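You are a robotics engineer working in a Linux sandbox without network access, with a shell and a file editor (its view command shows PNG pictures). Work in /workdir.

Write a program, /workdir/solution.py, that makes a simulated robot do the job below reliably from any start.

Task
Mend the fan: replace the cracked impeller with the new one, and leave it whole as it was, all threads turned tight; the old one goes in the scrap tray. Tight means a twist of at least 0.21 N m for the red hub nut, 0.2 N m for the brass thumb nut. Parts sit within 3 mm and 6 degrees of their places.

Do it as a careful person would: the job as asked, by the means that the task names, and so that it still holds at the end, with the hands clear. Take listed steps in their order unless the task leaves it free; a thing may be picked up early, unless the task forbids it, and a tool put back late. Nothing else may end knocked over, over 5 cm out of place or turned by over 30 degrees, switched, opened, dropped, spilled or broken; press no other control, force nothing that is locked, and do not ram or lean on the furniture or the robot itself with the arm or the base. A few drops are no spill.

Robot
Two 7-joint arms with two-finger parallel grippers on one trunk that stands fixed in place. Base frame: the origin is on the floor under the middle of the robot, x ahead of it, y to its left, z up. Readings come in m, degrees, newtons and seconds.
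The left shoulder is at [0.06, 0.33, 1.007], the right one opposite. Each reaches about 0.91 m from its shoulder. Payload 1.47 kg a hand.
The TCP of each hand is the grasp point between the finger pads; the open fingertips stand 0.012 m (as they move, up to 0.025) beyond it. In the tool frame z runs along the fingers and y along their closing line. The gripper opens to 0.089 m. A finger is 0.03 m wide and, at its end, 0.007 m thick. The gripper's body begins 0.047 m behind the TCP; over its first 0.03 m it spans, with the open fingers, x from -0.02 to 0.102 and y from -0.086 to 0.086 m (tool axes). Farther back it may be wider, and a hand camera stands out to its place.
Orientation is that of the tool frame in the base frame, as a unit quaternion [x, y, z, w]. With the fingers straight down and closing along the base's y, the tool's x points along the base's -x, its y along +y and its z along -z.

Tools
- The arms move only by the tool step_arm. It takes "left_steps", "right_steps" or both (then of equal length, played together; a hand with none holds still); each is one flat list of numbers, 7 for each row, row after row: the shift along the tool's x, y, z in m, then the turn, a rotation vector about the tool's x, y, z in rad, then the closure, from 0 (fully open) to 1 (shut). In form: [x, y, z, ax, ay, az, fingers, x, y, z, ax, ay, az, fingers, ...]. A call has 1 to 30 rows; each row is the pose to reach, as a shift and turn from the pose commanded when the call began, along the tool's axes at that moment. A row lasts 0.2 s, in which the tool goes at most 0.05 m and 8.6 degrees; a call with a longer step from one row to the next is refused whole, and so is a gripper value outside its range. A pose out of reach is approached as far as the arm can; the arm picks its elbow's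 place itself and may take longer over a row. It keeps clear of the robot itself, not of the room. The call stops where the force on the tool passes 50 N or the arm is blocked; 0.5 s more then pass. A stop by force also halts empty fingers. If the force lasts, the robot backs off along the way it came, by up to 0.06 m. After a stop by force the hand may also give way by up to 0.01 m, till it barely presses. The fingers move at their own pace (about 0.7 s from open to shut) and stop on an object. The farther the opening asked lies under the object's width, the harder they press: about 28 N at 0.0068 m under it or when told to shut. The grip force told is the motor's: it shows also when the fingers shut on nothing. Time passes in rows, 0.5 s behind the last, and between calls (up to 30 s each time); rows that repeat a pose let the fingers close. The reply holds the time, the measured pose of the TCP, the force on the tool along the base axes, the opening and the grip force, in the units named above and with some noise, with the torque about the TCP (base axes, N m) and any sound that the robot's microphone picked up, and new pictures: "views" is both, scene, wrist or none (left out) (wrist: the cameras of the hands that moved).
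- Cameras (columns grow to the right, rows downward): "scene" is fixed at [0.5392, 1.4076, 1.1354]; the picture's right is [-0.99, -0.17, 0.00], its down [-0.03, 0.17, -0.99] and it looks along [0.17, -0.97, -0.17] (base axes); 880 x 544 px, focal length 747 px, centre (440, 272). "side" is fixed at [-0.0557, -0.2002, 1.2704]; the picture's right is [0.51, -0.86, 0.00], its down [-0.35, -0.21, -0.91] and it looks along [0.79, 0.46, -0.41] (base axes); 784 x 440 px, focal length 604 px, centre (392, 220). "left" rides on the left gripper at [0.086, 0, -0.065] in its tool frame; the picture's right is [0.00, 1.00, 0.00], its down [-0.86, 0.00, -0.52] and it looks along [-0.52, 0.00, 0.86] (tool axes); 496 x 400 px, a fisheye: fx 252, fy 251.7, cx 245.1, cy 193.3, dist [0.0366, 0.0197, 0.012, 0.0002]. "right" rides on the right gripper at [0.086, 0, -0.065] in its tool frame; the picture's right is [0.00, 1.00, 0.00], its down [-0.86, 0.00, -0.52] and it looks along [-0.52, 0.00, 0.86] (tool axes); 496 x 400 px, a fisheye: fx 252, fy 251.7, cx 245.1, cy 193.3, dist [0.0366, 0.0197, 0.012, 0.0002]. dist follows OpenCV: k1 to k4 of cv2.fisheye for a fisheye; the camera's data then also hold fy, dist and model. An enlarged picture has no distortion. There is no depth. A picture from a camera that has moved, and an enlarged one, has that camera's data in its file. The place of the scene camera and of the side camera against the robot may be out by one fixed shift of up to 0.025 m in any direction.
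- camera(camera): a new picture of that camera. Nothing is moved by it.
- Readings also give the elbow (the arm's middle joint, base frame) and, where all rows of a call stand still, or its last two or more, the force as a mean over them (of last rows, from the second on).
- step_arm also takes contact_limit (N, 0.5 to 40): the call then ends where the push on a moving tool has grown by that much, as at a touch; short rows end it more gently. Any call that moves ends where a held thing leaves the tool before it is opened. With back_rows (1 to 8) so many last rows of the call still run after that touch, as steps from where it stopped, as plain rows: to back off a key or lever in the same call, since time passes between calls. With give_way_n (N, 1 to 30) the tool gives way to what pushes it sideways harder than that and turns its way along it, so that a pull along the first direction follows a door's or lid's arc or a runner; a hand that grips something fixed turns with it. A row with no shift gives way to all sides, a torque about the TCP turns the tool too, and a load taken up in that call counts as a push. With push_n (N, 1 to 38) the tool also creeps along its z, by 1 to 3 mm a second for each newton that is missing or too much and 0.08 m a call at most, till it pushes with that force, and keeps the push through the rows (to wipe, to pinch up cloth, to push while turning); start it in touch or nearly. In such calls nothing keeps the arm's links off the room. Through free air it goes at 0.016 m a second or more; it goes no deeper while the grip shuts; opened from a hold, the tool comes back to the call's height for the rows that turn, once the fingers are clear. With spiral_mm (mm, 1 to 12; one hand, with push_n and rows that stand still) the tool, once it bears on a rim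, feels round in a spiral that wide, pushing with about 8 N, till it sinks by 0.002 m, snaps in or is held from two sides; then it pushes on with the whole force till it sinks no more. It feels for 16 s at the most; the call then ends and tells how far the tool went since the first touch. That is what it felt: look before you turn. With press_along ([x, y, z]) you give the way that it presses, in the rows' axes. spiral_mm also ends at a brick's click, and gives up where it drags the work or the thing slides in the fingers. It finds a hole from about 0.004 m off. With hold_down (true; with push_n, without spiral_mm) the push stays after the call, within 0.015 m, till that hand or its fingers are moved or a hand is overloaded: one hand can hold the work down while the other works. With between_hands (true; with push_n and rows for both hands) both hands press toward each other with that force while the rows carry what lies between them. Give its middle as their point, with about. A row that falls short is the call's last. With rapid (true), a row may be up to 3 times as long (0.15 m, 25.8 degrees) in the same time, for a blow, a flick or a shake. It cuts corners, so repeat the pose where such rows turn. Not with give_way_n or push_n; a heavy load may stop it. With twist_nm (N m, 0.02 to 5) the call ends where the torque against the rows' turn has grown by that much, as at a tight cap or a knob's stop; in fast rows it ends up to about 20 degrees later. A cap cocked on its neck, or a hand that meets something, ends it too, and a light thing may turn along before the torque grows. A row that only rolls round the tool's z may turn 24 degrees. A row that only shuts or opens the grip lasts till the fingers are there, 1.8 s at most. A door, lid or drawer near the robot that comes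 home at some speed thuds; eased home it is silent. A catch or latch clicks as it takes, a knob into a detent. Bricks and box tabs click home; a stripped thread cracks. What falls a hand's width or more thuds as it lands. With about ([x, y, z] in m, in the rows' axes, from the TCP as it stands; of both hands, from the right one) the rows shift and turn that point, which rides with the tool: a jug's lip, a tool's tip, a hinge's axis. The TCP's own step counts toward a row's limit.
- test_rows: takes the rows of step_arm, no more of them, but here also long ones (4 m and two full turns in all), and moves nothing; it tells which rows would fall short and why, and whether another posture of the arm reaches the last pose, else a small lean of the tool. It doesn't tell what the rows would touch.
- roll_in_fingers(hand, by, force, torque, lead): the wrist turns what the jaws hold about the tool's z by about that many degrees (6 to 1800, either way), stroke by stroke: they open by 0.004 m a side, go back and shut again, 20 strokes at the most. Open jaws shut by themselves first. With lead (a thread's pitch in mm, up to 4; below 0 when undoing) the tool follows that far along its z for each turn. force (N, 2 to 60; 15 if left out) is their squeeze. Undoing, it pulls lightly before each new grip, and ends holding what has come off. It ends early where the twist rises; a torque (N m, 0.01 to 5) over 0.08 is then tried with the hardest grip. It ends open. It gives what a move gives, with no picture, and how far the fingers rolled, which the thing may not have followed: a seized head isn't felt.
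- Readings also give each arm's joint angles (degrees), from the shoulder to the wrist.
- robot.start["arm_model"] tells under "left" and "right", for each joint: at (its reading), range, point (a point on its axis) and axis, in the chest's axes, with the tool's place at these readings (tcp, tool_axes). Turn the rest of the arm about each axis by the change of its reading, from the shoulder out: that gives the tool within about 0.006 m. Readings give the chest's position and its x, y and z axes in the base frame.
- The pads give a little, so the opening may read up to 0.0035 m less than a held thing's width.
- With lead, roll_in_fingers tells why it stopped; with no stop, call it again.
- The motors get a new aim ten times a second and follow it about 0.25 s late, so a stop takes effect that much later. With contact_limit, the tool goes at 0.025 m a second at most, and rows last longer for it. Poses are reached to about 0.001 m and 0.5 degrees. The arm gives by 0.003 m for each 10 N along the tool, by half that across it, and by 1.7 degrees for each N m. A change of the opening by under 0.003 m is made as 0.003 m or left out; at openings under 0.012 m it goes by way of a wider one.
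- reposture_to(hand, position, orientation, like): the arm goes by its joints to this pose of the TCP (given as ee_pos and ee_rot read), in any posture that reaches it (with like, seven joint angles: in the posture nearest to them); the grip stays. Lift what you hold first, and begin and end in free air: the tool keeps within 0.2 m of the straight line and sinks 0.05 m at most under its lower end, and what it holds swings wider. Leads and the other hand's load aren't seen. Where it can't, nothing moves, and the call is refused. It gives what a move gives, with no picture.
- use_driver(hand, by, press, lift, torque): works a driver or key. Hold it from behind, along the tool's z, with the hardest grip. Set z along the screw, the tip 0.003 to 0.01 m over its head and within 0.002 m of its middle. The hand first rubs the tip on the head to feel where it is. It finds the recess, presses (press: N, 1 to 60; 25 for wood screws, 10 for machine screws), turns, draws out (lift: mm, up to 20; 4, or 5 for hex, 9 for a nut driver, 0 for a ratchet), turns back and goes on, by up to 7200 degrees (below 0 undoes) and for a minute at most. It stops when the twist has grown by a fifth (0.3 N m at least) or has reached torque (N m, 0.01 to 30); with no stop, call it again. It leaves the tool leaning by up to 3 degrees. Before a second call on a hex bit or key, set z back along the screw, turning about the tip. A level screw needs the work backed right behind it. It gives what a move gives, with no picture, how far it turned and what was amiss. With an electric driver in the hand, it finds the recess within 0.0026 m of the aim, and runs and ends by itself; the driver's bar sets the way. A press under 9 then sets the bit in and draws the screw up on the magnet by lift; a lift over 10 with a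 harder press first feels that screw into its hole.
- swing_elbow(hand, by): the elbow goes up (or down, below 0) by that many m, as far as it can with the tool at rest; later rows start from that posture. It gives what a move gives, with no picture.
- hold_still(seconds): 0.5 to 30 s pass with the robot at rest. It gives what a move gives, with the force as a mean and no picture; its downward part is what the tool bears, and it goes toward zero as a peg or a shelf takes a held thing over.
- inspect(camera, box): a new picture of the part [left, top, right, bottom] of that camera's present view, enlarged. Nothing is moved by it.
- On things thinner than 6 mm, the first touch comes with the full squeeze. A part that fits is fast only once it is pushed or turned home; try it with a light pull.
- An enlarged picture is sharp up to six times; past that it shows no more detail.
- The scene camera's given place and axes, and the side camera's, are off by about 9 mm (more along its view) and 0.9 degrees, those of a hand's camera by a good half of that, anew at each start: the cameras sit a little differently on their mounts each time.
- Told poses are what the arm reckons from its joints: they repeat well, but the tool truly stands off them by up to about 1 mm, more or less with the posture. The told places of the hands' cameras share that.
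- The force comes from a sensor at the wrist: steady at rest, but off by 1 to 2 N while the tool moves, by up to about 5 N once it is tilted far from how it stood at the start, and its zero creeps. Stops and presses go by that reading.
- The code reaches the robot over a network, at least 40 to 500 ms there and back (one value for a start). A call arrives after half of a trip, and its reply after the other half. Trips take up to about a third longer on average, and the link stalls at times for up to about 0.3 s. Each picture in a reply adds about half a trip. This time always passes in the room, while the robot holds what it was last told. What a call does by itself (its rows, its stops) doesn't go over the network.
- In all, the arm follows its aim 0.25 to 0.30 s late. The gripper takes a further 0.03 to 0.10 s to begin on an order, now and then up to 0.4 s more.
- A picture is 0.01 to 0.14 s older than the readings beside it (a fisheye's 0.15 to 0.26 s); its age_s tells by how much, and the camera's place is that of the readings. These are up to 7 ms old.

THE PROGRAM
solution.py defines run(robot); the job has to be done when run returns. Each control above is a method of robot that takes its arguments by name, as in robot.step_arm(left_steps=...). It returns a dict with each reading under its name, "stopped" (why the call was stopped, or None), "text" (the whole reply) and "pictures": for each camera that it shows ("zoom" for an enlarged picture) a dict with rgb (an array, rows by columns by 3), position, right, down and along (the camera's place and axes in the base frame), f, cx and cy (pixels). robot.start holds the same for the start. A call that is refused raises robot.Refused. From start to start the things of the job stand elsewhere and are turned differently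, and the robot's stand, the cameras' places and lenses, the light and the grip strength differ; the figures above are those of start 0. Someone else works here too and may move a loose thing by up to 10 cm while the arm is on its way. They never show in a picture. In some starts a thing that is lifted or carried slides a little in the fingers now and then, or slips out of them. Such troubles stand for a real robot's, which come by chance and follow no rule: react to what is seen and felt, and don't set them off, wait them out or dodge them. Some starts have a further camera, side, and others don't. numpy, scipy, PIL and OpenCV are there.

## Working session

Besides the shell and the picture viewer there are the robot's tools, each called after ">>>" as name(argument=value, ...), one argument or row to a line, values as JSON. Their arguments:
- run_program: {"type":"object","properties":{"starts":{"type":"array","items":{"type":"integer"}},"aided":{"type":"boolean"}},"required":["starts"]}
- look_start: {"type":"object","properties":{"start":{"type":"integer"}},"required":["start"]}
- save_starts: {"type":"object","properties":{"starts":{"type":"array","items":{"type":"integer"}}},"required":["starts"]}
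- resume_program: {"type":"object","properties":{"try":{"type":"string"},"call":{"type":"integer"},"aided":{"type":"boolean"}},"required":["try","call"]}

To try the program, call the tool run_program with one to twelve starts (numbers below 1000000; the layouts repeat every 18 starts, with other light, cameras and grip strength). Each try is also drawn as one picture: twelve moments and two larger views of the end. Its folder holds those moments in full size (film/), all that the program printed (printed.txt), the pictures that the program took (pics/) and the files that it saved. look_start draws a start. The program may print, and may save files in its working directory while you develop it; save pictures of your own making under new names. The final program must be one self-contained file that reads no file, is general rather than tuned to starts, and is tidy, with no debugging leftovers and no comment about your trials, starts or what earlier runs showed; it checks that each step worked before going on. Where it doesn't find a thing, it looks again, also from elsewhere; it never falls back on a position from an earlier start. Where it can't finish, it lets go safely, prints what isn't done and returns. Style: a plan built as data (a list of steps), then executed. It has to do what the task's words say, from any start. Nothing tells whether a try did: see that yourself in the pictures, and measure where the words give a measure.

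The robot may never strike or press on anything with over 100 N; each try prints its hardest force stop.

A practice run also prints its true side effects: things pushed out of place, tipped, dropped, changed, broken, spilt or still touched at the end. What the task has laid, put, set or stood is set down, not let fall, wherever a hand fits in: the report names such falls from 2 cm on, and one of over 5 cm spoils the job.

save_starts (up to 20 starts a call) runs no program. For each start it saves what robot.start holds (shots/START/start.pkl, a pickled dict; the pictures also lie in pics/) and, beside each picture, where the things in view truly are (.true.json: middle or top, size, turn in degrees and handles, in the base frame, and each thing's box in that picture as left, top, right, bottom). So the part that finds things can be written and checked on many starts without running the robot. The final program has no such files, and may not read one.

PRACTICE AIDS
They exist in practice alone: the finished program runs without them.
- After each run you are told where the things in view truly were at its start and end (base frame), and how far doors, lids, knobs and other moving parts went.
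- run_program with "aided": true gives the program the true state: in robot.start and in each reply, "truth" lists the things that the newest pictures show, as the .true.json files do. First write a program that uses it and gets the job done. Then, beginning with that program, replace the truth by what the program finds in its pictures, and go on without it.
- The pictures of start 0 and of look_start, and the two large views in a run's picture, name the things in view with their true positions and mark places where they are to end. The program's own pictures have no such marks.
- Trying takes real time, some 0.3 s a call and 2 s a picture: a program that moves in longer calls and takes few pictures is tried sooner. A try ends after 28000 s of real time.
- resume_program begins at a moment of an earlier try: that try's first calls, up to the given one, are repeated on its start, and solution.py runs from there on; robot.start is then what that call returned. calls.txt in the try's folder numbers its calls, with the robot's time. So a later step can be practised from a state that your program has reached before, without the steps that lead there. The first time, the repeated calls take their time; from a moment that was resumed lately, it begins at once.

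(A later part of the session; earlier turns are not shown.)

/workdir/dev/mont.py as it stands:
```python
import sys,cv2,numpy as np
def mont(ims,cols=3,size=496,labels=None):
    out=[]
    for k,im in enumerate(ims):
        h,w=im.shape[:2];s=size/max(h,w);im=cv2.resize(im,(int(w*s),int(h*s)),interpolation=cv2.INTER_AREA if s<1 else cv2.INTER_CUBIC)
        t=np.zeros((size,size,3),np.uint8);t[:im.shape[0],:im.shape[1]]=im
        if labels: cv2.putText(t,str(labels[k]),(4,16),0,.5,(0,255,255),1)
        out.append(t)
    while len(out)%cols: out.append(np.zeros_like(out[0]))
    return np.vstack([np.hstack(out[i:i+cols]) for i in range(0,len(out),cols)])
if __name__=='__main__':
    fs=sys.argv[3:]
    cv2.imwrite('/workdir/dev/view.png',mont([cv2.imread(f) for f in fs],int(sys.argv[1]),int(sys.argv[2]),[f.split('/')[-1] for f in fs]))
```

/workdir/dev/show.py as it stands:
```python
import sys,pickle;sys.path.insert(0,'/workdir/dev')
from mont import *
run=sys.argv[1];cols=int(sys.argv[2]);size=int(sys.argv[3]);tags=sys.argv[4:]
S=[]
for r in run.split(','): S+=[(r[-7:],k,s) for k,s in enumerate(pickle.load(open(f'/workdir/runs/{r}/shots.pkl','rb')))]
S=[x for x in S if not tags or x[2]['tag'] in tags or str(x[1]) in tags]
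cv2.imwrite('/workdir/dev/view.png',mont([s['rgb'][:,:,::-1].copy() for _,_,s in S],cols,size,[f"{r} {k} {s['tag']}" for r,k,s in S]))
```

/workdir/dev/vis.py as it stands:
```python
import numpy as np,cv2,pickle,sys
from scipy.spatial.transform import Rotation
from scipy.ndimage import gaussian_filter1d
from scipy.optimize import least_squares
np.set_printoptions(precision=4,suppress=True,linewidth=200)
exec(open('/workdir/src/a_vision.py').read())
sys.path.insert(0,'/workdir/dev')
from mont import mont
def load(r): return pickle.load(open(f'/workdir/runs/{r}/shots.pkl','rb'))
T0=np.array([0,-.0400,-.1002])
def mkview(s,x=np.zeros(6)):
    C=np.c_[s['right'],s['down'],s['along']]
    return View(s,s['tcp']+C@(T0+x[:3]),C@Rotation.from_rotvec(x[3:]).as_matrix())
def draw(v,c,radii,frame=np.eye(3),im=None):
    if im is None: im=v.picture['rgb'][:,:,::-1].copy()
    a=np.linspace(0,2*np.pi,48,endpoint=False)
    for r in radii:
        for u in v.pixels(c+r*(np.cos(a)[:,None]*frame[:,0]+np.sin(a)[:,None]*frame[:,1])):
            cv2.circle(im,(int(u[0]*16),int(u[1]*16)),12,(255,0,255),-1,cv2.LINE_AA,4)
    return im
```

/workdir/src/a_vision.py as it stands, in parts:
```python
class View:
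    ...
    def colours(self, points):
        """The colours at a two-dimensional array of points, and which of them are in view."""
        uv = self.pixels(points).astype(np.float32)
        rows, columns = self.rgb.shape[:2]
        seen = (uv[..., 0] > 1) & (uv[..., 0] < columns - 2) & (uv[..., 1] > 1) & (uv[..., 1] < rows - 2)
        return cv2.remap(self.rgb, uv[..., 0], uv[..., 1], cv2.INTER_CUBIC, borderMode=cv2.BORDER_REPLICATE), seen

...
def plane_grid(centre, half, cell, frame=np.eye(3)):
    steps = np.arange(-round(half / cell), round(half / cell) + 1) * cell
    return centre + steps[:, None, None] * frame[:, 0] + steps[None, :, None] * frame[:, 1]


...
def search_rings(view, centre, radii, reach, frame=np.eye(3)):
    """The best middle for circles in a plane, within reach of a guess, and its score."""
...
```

View /workdir/dev/view.png

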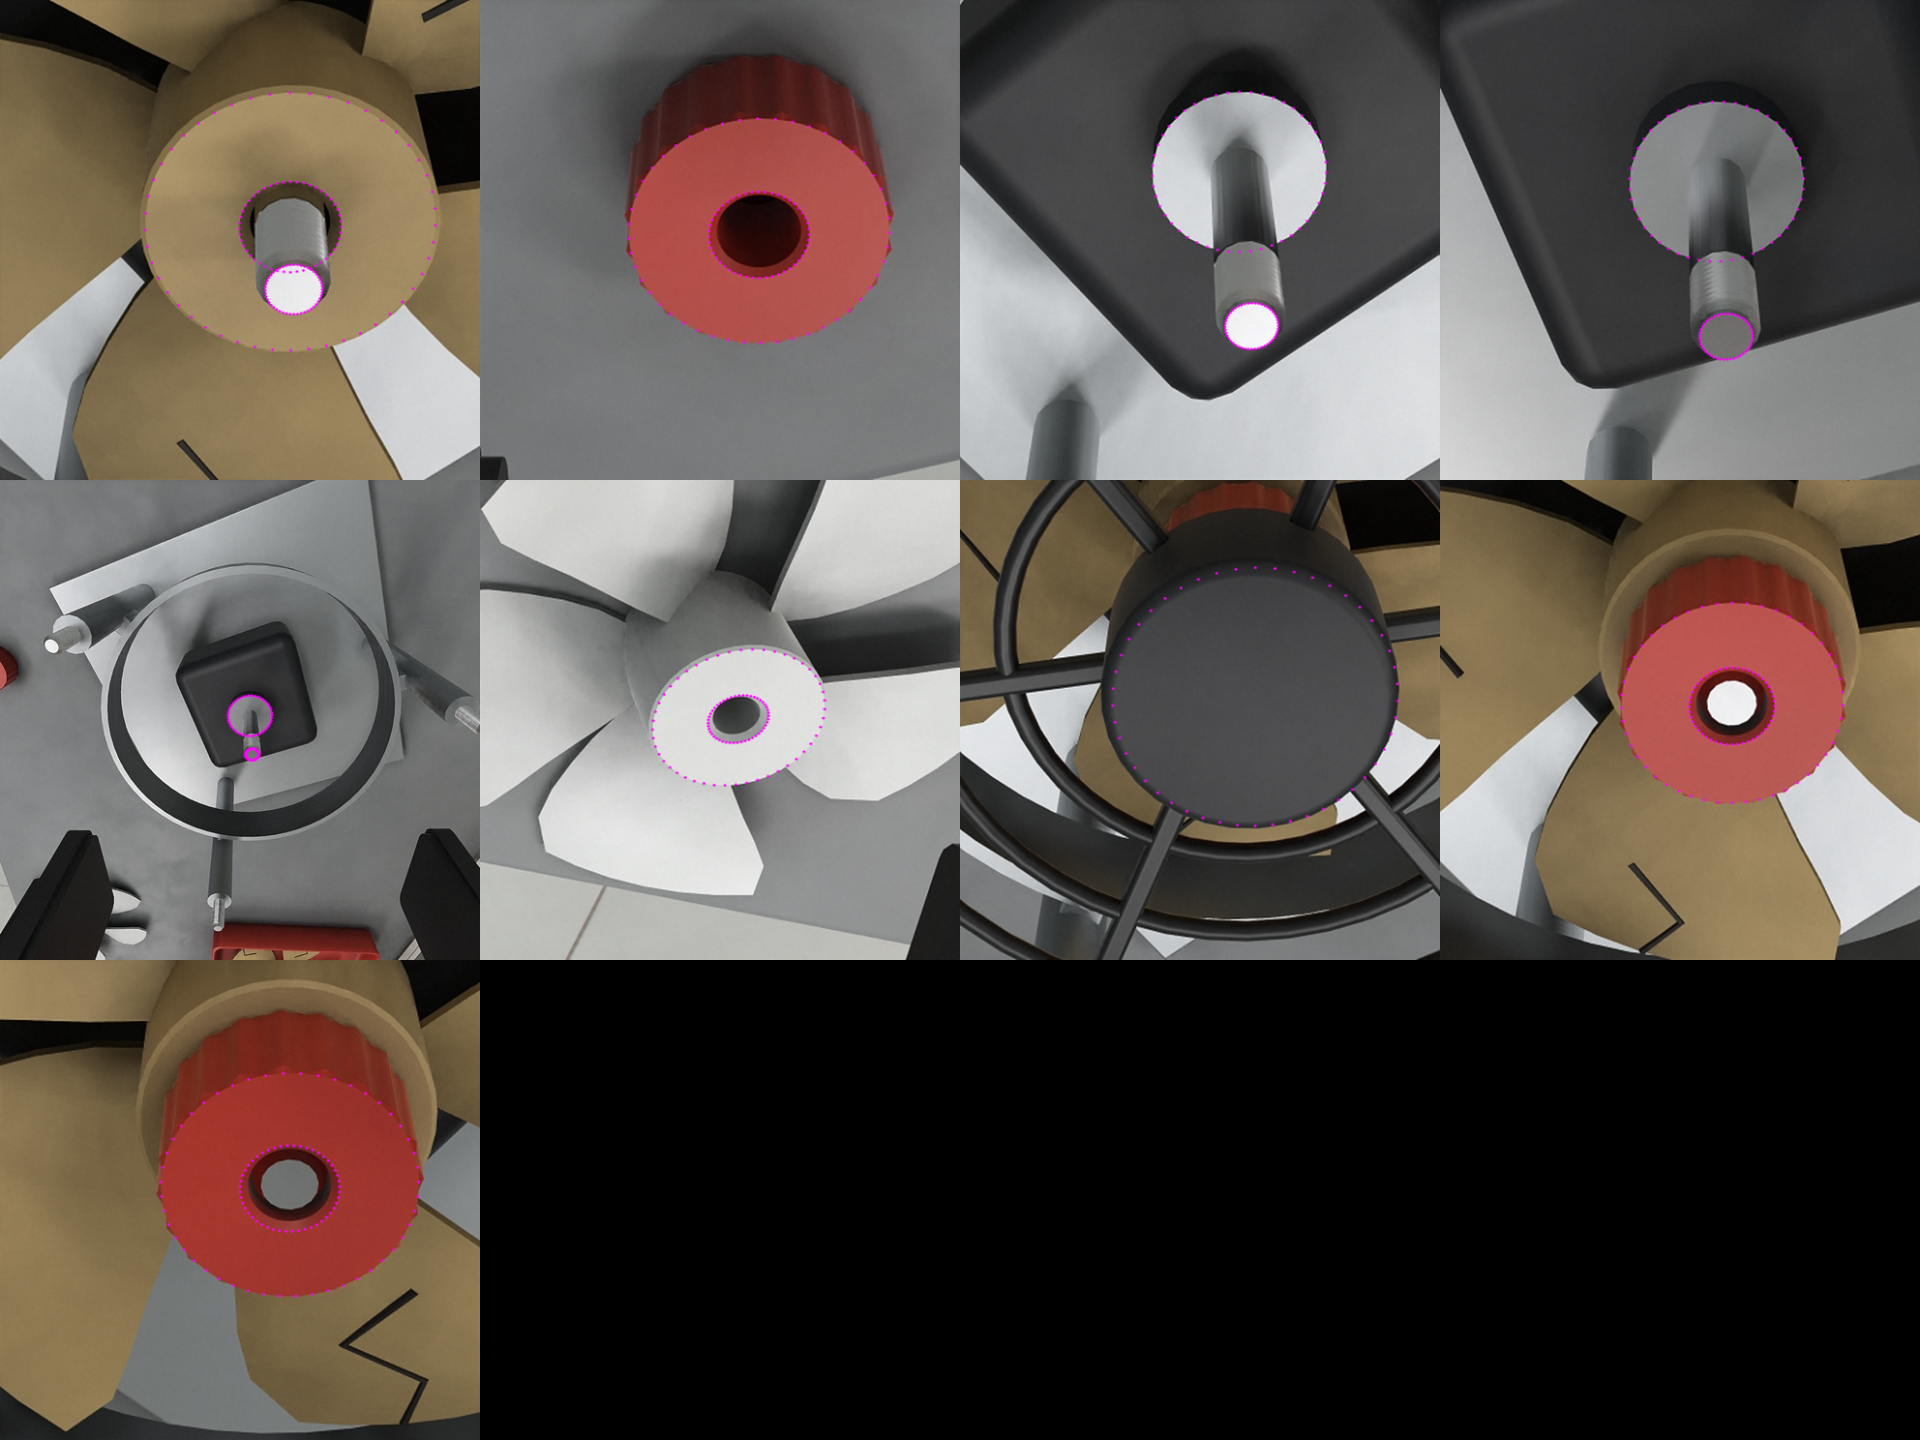

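```bash
cd /workdir && python dev/show.py 006_start5,006_start10 4 460 stud0 stud1 guard heldguard heldknob parkedguard 'open fan' && cat dev/e3.py && python - <<'E'
import pickle
s=pickle.load(open('/workdir/shots/0/start.pkl','rb'))
print(s.keys());print([ (j['at'],j['range']) for j in s['arm_model']['left']['joints']] if 'joints' in s['arm_model']['left'] else s['arm_model']['left'])
import numpy as np
from scipy.spatial.transform import Rotation as R
for i in range(0,18,3):
    s=pickle.load(open(f'/workdir/shots/{i}/start.pkl','rb'))
    for h in('left','right'):
        p=s['pictures'][h];C=np.c_[p['right'],p['down'],p['along']];T=R.from_quat(s[h+'_ee_rot']).as_matrix()
        print(i,h,np.round(T.T@(p['position']-np.array(s[h+'_ee_pos'])),4),np.round((T.T@C)[:,2],4),p['f'],p['cx'],p['cy'],p['rgb'].shape,s['chest position'],s[h+'_ee_rot'],s[h+'_joint angles'][6])
E
```

```text
import time
def run(robot):
    L=Arm(robot,'left');st=robot.start;t0=time.time()
    c=np.array(things(st,'red hub nut')[0]['centre']);ra=L.radial(c)
    def step(rows,tag='',**kw):
        L.take(robot.step_arm(left_steps=[float(v) for r in rows for v in r],views='none',**kw));L.say(tag)
    def fan():
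        L.shot();print([(t['centre'],t['yaw'],t['tilt']) for t in L.shots[-1]['truth'] if 'motor' in t['name']])
    try:
        L.move([c[0],c[1],.95],yaw=ra,grip=gw(.055));L.say('over')
        L.zoom(c+[0,0,.041],.03,'knob')
        L.move([c[0],c[1],.8865],yaw=ra);L.say('down')
        step([[0,0,0,0,0,0,1]],'shut')
        for k in range(5): step([[0,0,-.0015,0,0,0,1]]*2,'up')
        fan()
        step([[0,0,.0075,0,0,0,1]]*2,'down')
        for k in range(6): step([[-.002,0,0,0,0,0,1],[-.004,0,0,0,0,0,1]],'drag',contact_limit=25)
        fan()
        step([[0,0,0,0,0,0,gw(.055)]],'open')
        fan()
    finally:
        pickle.dump(L.shots,open('shots.pkl','wb'))
dict_keys(['stopped', 'text', 'time', 'left_ee_pos', 'left_ee_rot', 'left_force', 'left_wrist_torque', 'left_width', 'left_grasp_force', 'left_joint angles', 'left_elbow', 'right_ee_pos', 'right_ee_rot', 'right_force', 'right_wrist_torque', 'right_width', 'right_grasp_force', 'right_joint angles', 'right_elbow', 'chest position', 'chest axes', 'pictures', 'arm_model'])
{'at': [70.92, -49.75, -38.51, 126.2, -28.59, 95.78, -139.35], 'range': [[-175.0, 175.0], [-116.0, 118.0], [-175.0, 175.0], [-3.0, 181.0], [-175.0, 175.0], [-95.0, 178.0], [-175.0, 175.0]], 'point': [[0.06, 0.33, 0.0], [0.06, 0.33, 0.0], [-0.0131, 0.5413, 0.1893], [0.0265, 0.5269, 0.2207], [0.3042, 0.3378, 0.3228], [0.3042, 0.3378, 0.3228], [0.3619, 0.2885, 0.2257]], 'axis': [[0.0, 0.0, -1.0], [0.945, 0.3269, 0.0], [0.2495, -0.7213, -0.6461], [0.6079, 0.636, -0.4753], [-0.7556, 0.6473, -0.1003], [0.6505, 0.7595, 0.0011], [-0.0004, -0.001, 1.0]], 'slides': [False, False, False, False, False, False, False], 'tcp': [0.362, 0.2886, 0.0759], 'tool_axes': [[-1.0, -0.0012, -0.0004], [-0.0012, 1.0, 0.001], [0.0004, 0.001, -1.0]]}
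0 left [ 0.0856 -0.0008 -0.0652] [-5.188e-01 -5.000e-04  8.549e-01] 252.0 245.1 193.3 (400, 496, 3) [0.0002, 0.0, 1.0071] [-0.001, 1.0, 0.001, 0.0] -139.4
0 right [ 0.0861  0.0003 -0.0648] [-0.5181  0.0018  0.8553] 252.0 245.1 193.3 (400, 496, 3) [0.0002, 0.0, 1.0071] [0.001, 1.0, -0.001, 0.0] -138.9
3 left [ 0.0854  0.0001 -0.0651] [-0.5142  0.0012  0.8576] 252.0 245.1 193.3 (400, 496, 3) [0.0001, 0.0001, 1.0071] [0.0, 1.0, 0.001, 0.0] 152.3
3 right [ 0.0866  0.0005 -0.0648] [-5.148e-01  8.000e-04  8.573e-01] 252.0 245.1 193.3 (400, 496, 3) [0.0001, 0.0001, 1.0071] [0.0, 1.0, 0.0, 0.0] -133.1
6 left [ 0.0857 -0.0004 -0.0649] [-5.173e-01  4.000e-04  8.558e-01] 252.0 245.1 193.3 (400, 496, 3) [-0.0, -0.0003, 1.0071] [0.0, 1.0, 0.0, 0.0] 144.8
6 right [ 0.0864  0.0005 -0.0646] [-0.517   0.0012  0.856 ] 252.0 245.1 193.3 (400, 496, 3) [-0.0, -0.0003, 1.0071] [0.0, 1.0, -0.001, 0.001] -141.4
9 left [ 0.0857  0.0006 -0.0655] [-0.5155  0.0014  0.8569] 252.0 245.1 193.3 (400, 496, 3) [-0.0001, -0.0002, 1.007] [0.0, 1.0, 0.0, 0.001] -144.6
9 right [ 0.0867  0.0005 -0.0649] [-5.155e-01  1.000e-04  8.569e-01] 252.0 245.1 193.3 (400, 496, 3) [-0.0001, -0.0002, 1.007] [0.0, 1.0, 0.0, 0.001] -154.7
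12 left [ 0.0854 -0.0005 -0.0651] [-0.5162 -0.0013  0.8564] 252.0 245.1 193.3 (400, 496, 3) [0.0001, 0.0001, 1.0069] [-0.002, 1.0, 0.0, 0.001] -141.3
12 right [ 0.0863  0.0005 -0.0644] [-5.178e-01 -7.000e-04  8.556e-01] 252.0 245.1 193.3 (400, 496, 3) [0.0001, 0.0001, 1.0069] [-0.001, 1.0, 0.0, 0.0] -139.3
15 left [ 0.0869  0.0008 -0.0652] [-5.183e-01  7.000e-04  8.552e-01] 252.0 245.1 193.3 (400, 496, 3) [0.0, 0.0, 1.007] [-0.002, 1.0, -0.001, -0.002] -150.4
15 right [ 0.0867 -0.0004 -0.0646] [-5.169e-01 -3.000e-04  8.560e-01] 252.0 245.1 193.3 (400, 496, 3) [0.0, 0.0, 1.007] [-0.002, 1.0, 0.0, 0.001] -138.5
```

View /workdir/dev/view.png

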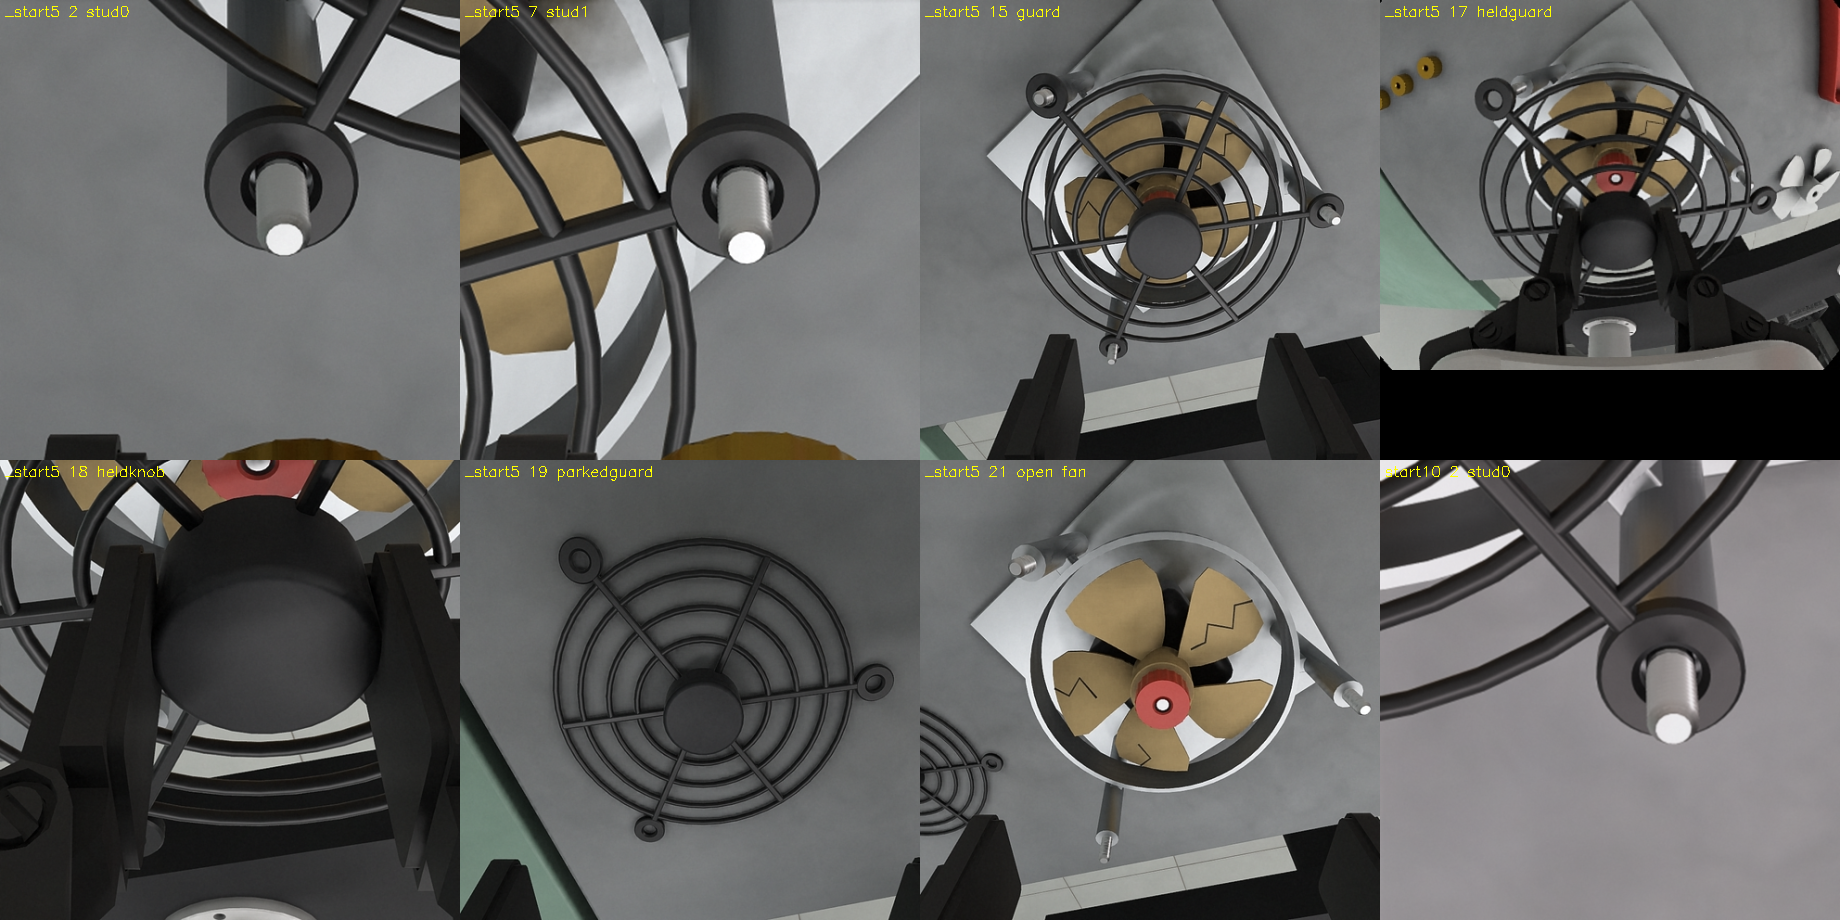

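```bash
cd /workdir/dev && cat > g1.py <<'E'
from vis import *
x=np.load('cal5.npy')
S=load('006_start5')
ims=[]
for s in S:
    if s['tag'] in('guard','parkedguard','open fan'):
        v=mkview(s,x)
        c={'guard':[.5157,.2003,.858],'parkedguard':[.465,.4515,.742],'open fan':[.5157,.2003,.83]}[s['tag']]
        c=np.array(c)
        if s['tag']=='parkedguard':
            R=[r+d for r in(.03,.044,.058,.072) for d in(-.0015,.0015)]
            c,sc=search_rings(v,c,R,.01);print(c,sc)
        if s['tag']=='open fan':
            for z in np.arange(.82,.85,.002):
                cc,sc=search_rings(v,np.r_[c[:2],z],(.072,.075),.012);print(round(z,3),cc,round(sc,2))
        g=plane_grid(c,.1,.00025);im=v.colours(g)[0];ims.append(np.clip(im,0,255).astype(np.uint8)[:,:,::-1].copy())
        a=np.linspace(0,2*np.pi,360,endpoint=False);r=np.arange(.015,.095,.0005)
        P=c+np.stack([np.cos(a)[:,None]*r,np.sin(a)[:,None]*r,0*a[:,None]*r],-1)
        L=np.median(v.colours(P)[0].mean(-1),axis=0)
        print(s['tag'],' '.join(f'{k*1000:.1f}:{l:.0f}' for k,l in zip(r,L)))
cv2.imwrite('view.png',mont(ims,3,640))
E
python g1.py
```

```text
guard 15.0:72 15.5:73 16.0:74 16.5:73 17.0:72 17.5:67 18.0:52 18.5:54 19.0:70 19.5:75 20.0:76 20.5:76 21.0:76 21.5:76 22.0:76 22.5:76 23.0:76 23.5:77 24.0:76 24.5:77 25.0:78 25.5:78 26.0:78 26.5:78 27.0:82 27.5:81 28.0:84 28.5:86 29.0:89 29.5:90 30.0:90 30.5:91 31.0:89 31.5:33 32.0:15 32.5:62 33.0:59 33.5:74 34.0:31 34.5:48 35.0:94 35.5:85 36.0:85 36.5:86 37.0:87 37.5:87 38.0:88 38.5:87 39.0:89 39.5:90 40.0:90 40.5:89 41.0:87 41.5:85 42.0:84 42.5:83 43.0:77 43.5:70 44.0:66 44.5:84 45.0:87 45.5:37 46.0:20 46.5:63 47.0:59 47.5:74 48.0:37 48.5:52 49.0:106 49.5:102 50.0:101 50.5:104 51.0:109 51.5:112 52.0:113 52.5:115 53.0:117 53.5:119 54.0:120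 54.5:121 55.0:121 55.5:122 56.0:122 56.5:122 57.0:122 57.5:121 58.0:120 58.5:126 59.0:101 59.5:38 60.0:21 60.5:63 61.0:58 61.5:74 62.0:39 62.5:58 63.0:118 63.5:125 64.0:123 64.5:123 65.0:124 65.5:124 66.0:124 66.5:123 67.0:124 67.5:123 68.0:123 68.5:123 69.0:124 69.5:124 70.0:125 70.5:129 71.0:101 71.5:34 72.0:22 72.5:60 73.0:59 73.5:74 74.0:42 74.5:64 75.0:127 75.5:133 76.0:128 76.5:125 77.0:124 77.5:122 78.0:121 78.5:121 79.0:120 79.5:120 80.0:120 80.5:120 81.0:119 81.5:119 82.0:120 82.5:120 83.0:121 83.5:121 84.0:121 84.5:122 85.0:122 85.5:122 86.0:122 86.5:122 87.0:122 87.5:121 88.0:121 88.5:121 89.0:122 89.5:121 90.0:121 90.5:121 91.0:121 91.5:121 92.0:121 92.5:121 93.0:120 93.5:120 94.0:120 94.5:120
[0.465  0.4515 0.742 ] 0.422274112701416
parkedguard 15.0:54 15.5:53 16.0:53 16.5:53 17.0:52 17.5:51 18.0:44 18.5:45 19.0:53 19.5:52 20.0:54 20.5:54 21.0:54 21.5:55 22.0:55 22.5:54 23.0:54 23.5:55 24.0:56 24.5:58 25.0:60 25.5:64 26.0:65 26.5:67 27.0:68 27.5:69 28.0:69 28.5:67 29.0:62 29.5:60 30.0:57 30.5:53 31.0:51 31.5:30 32.0:24 32.5:34 33.0:63 33.5:38 34.0:33 34.5:52 35.0:78 35.5:77 36.0:79 36.5:81 37.0:82 37.5:85 38.0:86 38.5:87 39.0:88 39.5:87 40.0:87 40.5:87 41.0:86 41.5:85 42.0:83 42.5:80 43.0:74 43.5:68 44.0:63 44.5:59 45.0:55 45.5:29 46.0:26 46.5:30 47.0:61 47.5:40 48.0:36 48.5:53 49.0:80 49.5:80 50.0:82 50.5:85 51.0:87 51.5:89 52.0:89 52.5:90 53.0:91 53.5:91 54.0:91 54.5:90 55.0:89 55.5:87 56.0:84 56.5:80 57.0:75 57.5:70 58.0:63 58.5:59 59.0:54 59.5:28 60.0:25 60.5:30 61.0:59 61.5:41 62.0:40 62.5:49 63.0:80 63.5:81 64.0:82 64.5:84 65.0:86 65.5:87 66.0:88 66.5:87 67.0:86 67.5:85 68.0:83 68.5:77 69.0:70 69.5:64 70.0:60 70.5:56 71.0:51 71.5:27 72.0:23 72.5:28 73.0:56 73.5:41 74.0:43 74.5:49 75.0:86 75.5:88 76.0:90 76.5:92 77.0:94 77.5:95 78.0:96 78.5:98 79.0:98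 79.5:99 80.0:100 80.5:100 81.0:100 81.5:100 82.0:101 82.5:101 83.0:101 83.5:101 84.0:102 84.5:102 85.0:103 85.5:103 86.0:103 86.5:103 87.0:103 87.5:103 88.0:103 88.5:103 89.0:104 89.5:104 90.0:104 90.5:104 91.0:104 91.5:104 92.0:104 92.5:104 93.0:104 93.5:105 94.0:105 94.5:105
0.82 [0.5157 0.2003 0.82  ] 0.6
0.822 [0.5174 0.2003 0.822 ] 0.54
0.824 [0.5207 0.1953 0.824 ] 0.54
0.826 [0.5224 0.1953 0.826 ] 0.53
0.828 [0.5224 0.1936 0.828 ] 0.5
0.83 [0.524  0.1936 0.83  ] 0.45
0.832 [0.524 0.192 0.832] 0.42
0.834 [0.524 0.192 0.834] 0.37
0.836 [0.524 0.192 0.836] 0.32
0.838 [0.5207 0.1903 0.838 ] 0.28
0.84 [0.5207 0.1903 0.84  ] 0.25
0.842 [0.5124 0.1903 0.842 ] 0.24
0.844 [0.5107 0.192  0.844 ] 0.23
0.846 [0.5107 0.192  0.846 ] 0.22
0.848 [0.5107 0.192  0.848 ] 0.2
0.85 [0.5107 0.192  0.85  ] 0.2
open fan 15.0:102 15.5:103 16.0:110 16.5:108 17.0:106 17.5:104 18.0:90 18.5:91 19.0:90 19.5:91 20.0:94 20.5:96 21.0:99 21.5:100 22.0:101 22.5:102 23.0:102 23.5:103 24.0:104 24.5:107 25.0:108 25.5:109 26.0:110 26.5:110 27.0:111 27.5:111 28.0:111 28.5:111 29.0:111 29.5:113 30.0:113 30.5:113 31.0:113 31.5:114 32.0:114 32.5:114 33.0:115 33.5:115 34.0:115 34.5:116 35.0:118 35.5:118 36.0:118 36.5:119 37.0:119 37.5:119 38.0:121 38.5:122 39.0:122 39.5:122 40.0:123 40.5:123 41.0:124 41.5:124 42.0:125 42.5:125 43.0:126 43.5:126 44.0:126 44.5:125 45.0:125 45.5:125 46.0:125 46.5:126 47.0:128 47.5:128 48.0:127 48.5:126 49.0:127 49.5:125 50.0:123 50.5:119 51.0:115 51.5:113 52.0:114 52.5:111 53.0:109 53.5:108 54.0:107 54.5:104 55.0:103 55.5:97 56.0:93 56.5:88 57.0:80 57.5:58 58.0:58 58.5:57 59.0:57 59.5:57 60.0:57 60.5:57 61.0:57 61.5:57 62.0:56 62.5:70 63.0:90 63.5:104 64.0:110 64.5:122 65.0:130 65.5:145 66.0:126 66.5:121 67.0:127 67.5:126 68.0:125 68.5:125 69.0:125 69.5:125 70.0:125 70.5:125 71.0:125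 71.5:126 72.0:126 72.5:127 73.0:129 73.5:128 74.0:128 74.5:128 75.0:129 75.5:126 76.0:127 76.5:126 77.0:126 77.5:126 78.0:126 78.5:126 79.0:126 79.5:126 80.0:125 80.5:125 81.0:124 81.5:125 82.0:124 82.5:124 83.0:123 83.5:123 84.0:122 84.5:122 85.0:121 85.5:122 86.0:121 86.5:121 87.0:121 87.5:121 88.0:121 88.5:121 89.0:121 89.5:121 90.0:121 90.5:120 91.0:120 91.5:120 92.0:121 92.5:121 93.0:120 93.5:120 94.0:120 94.5:120
```

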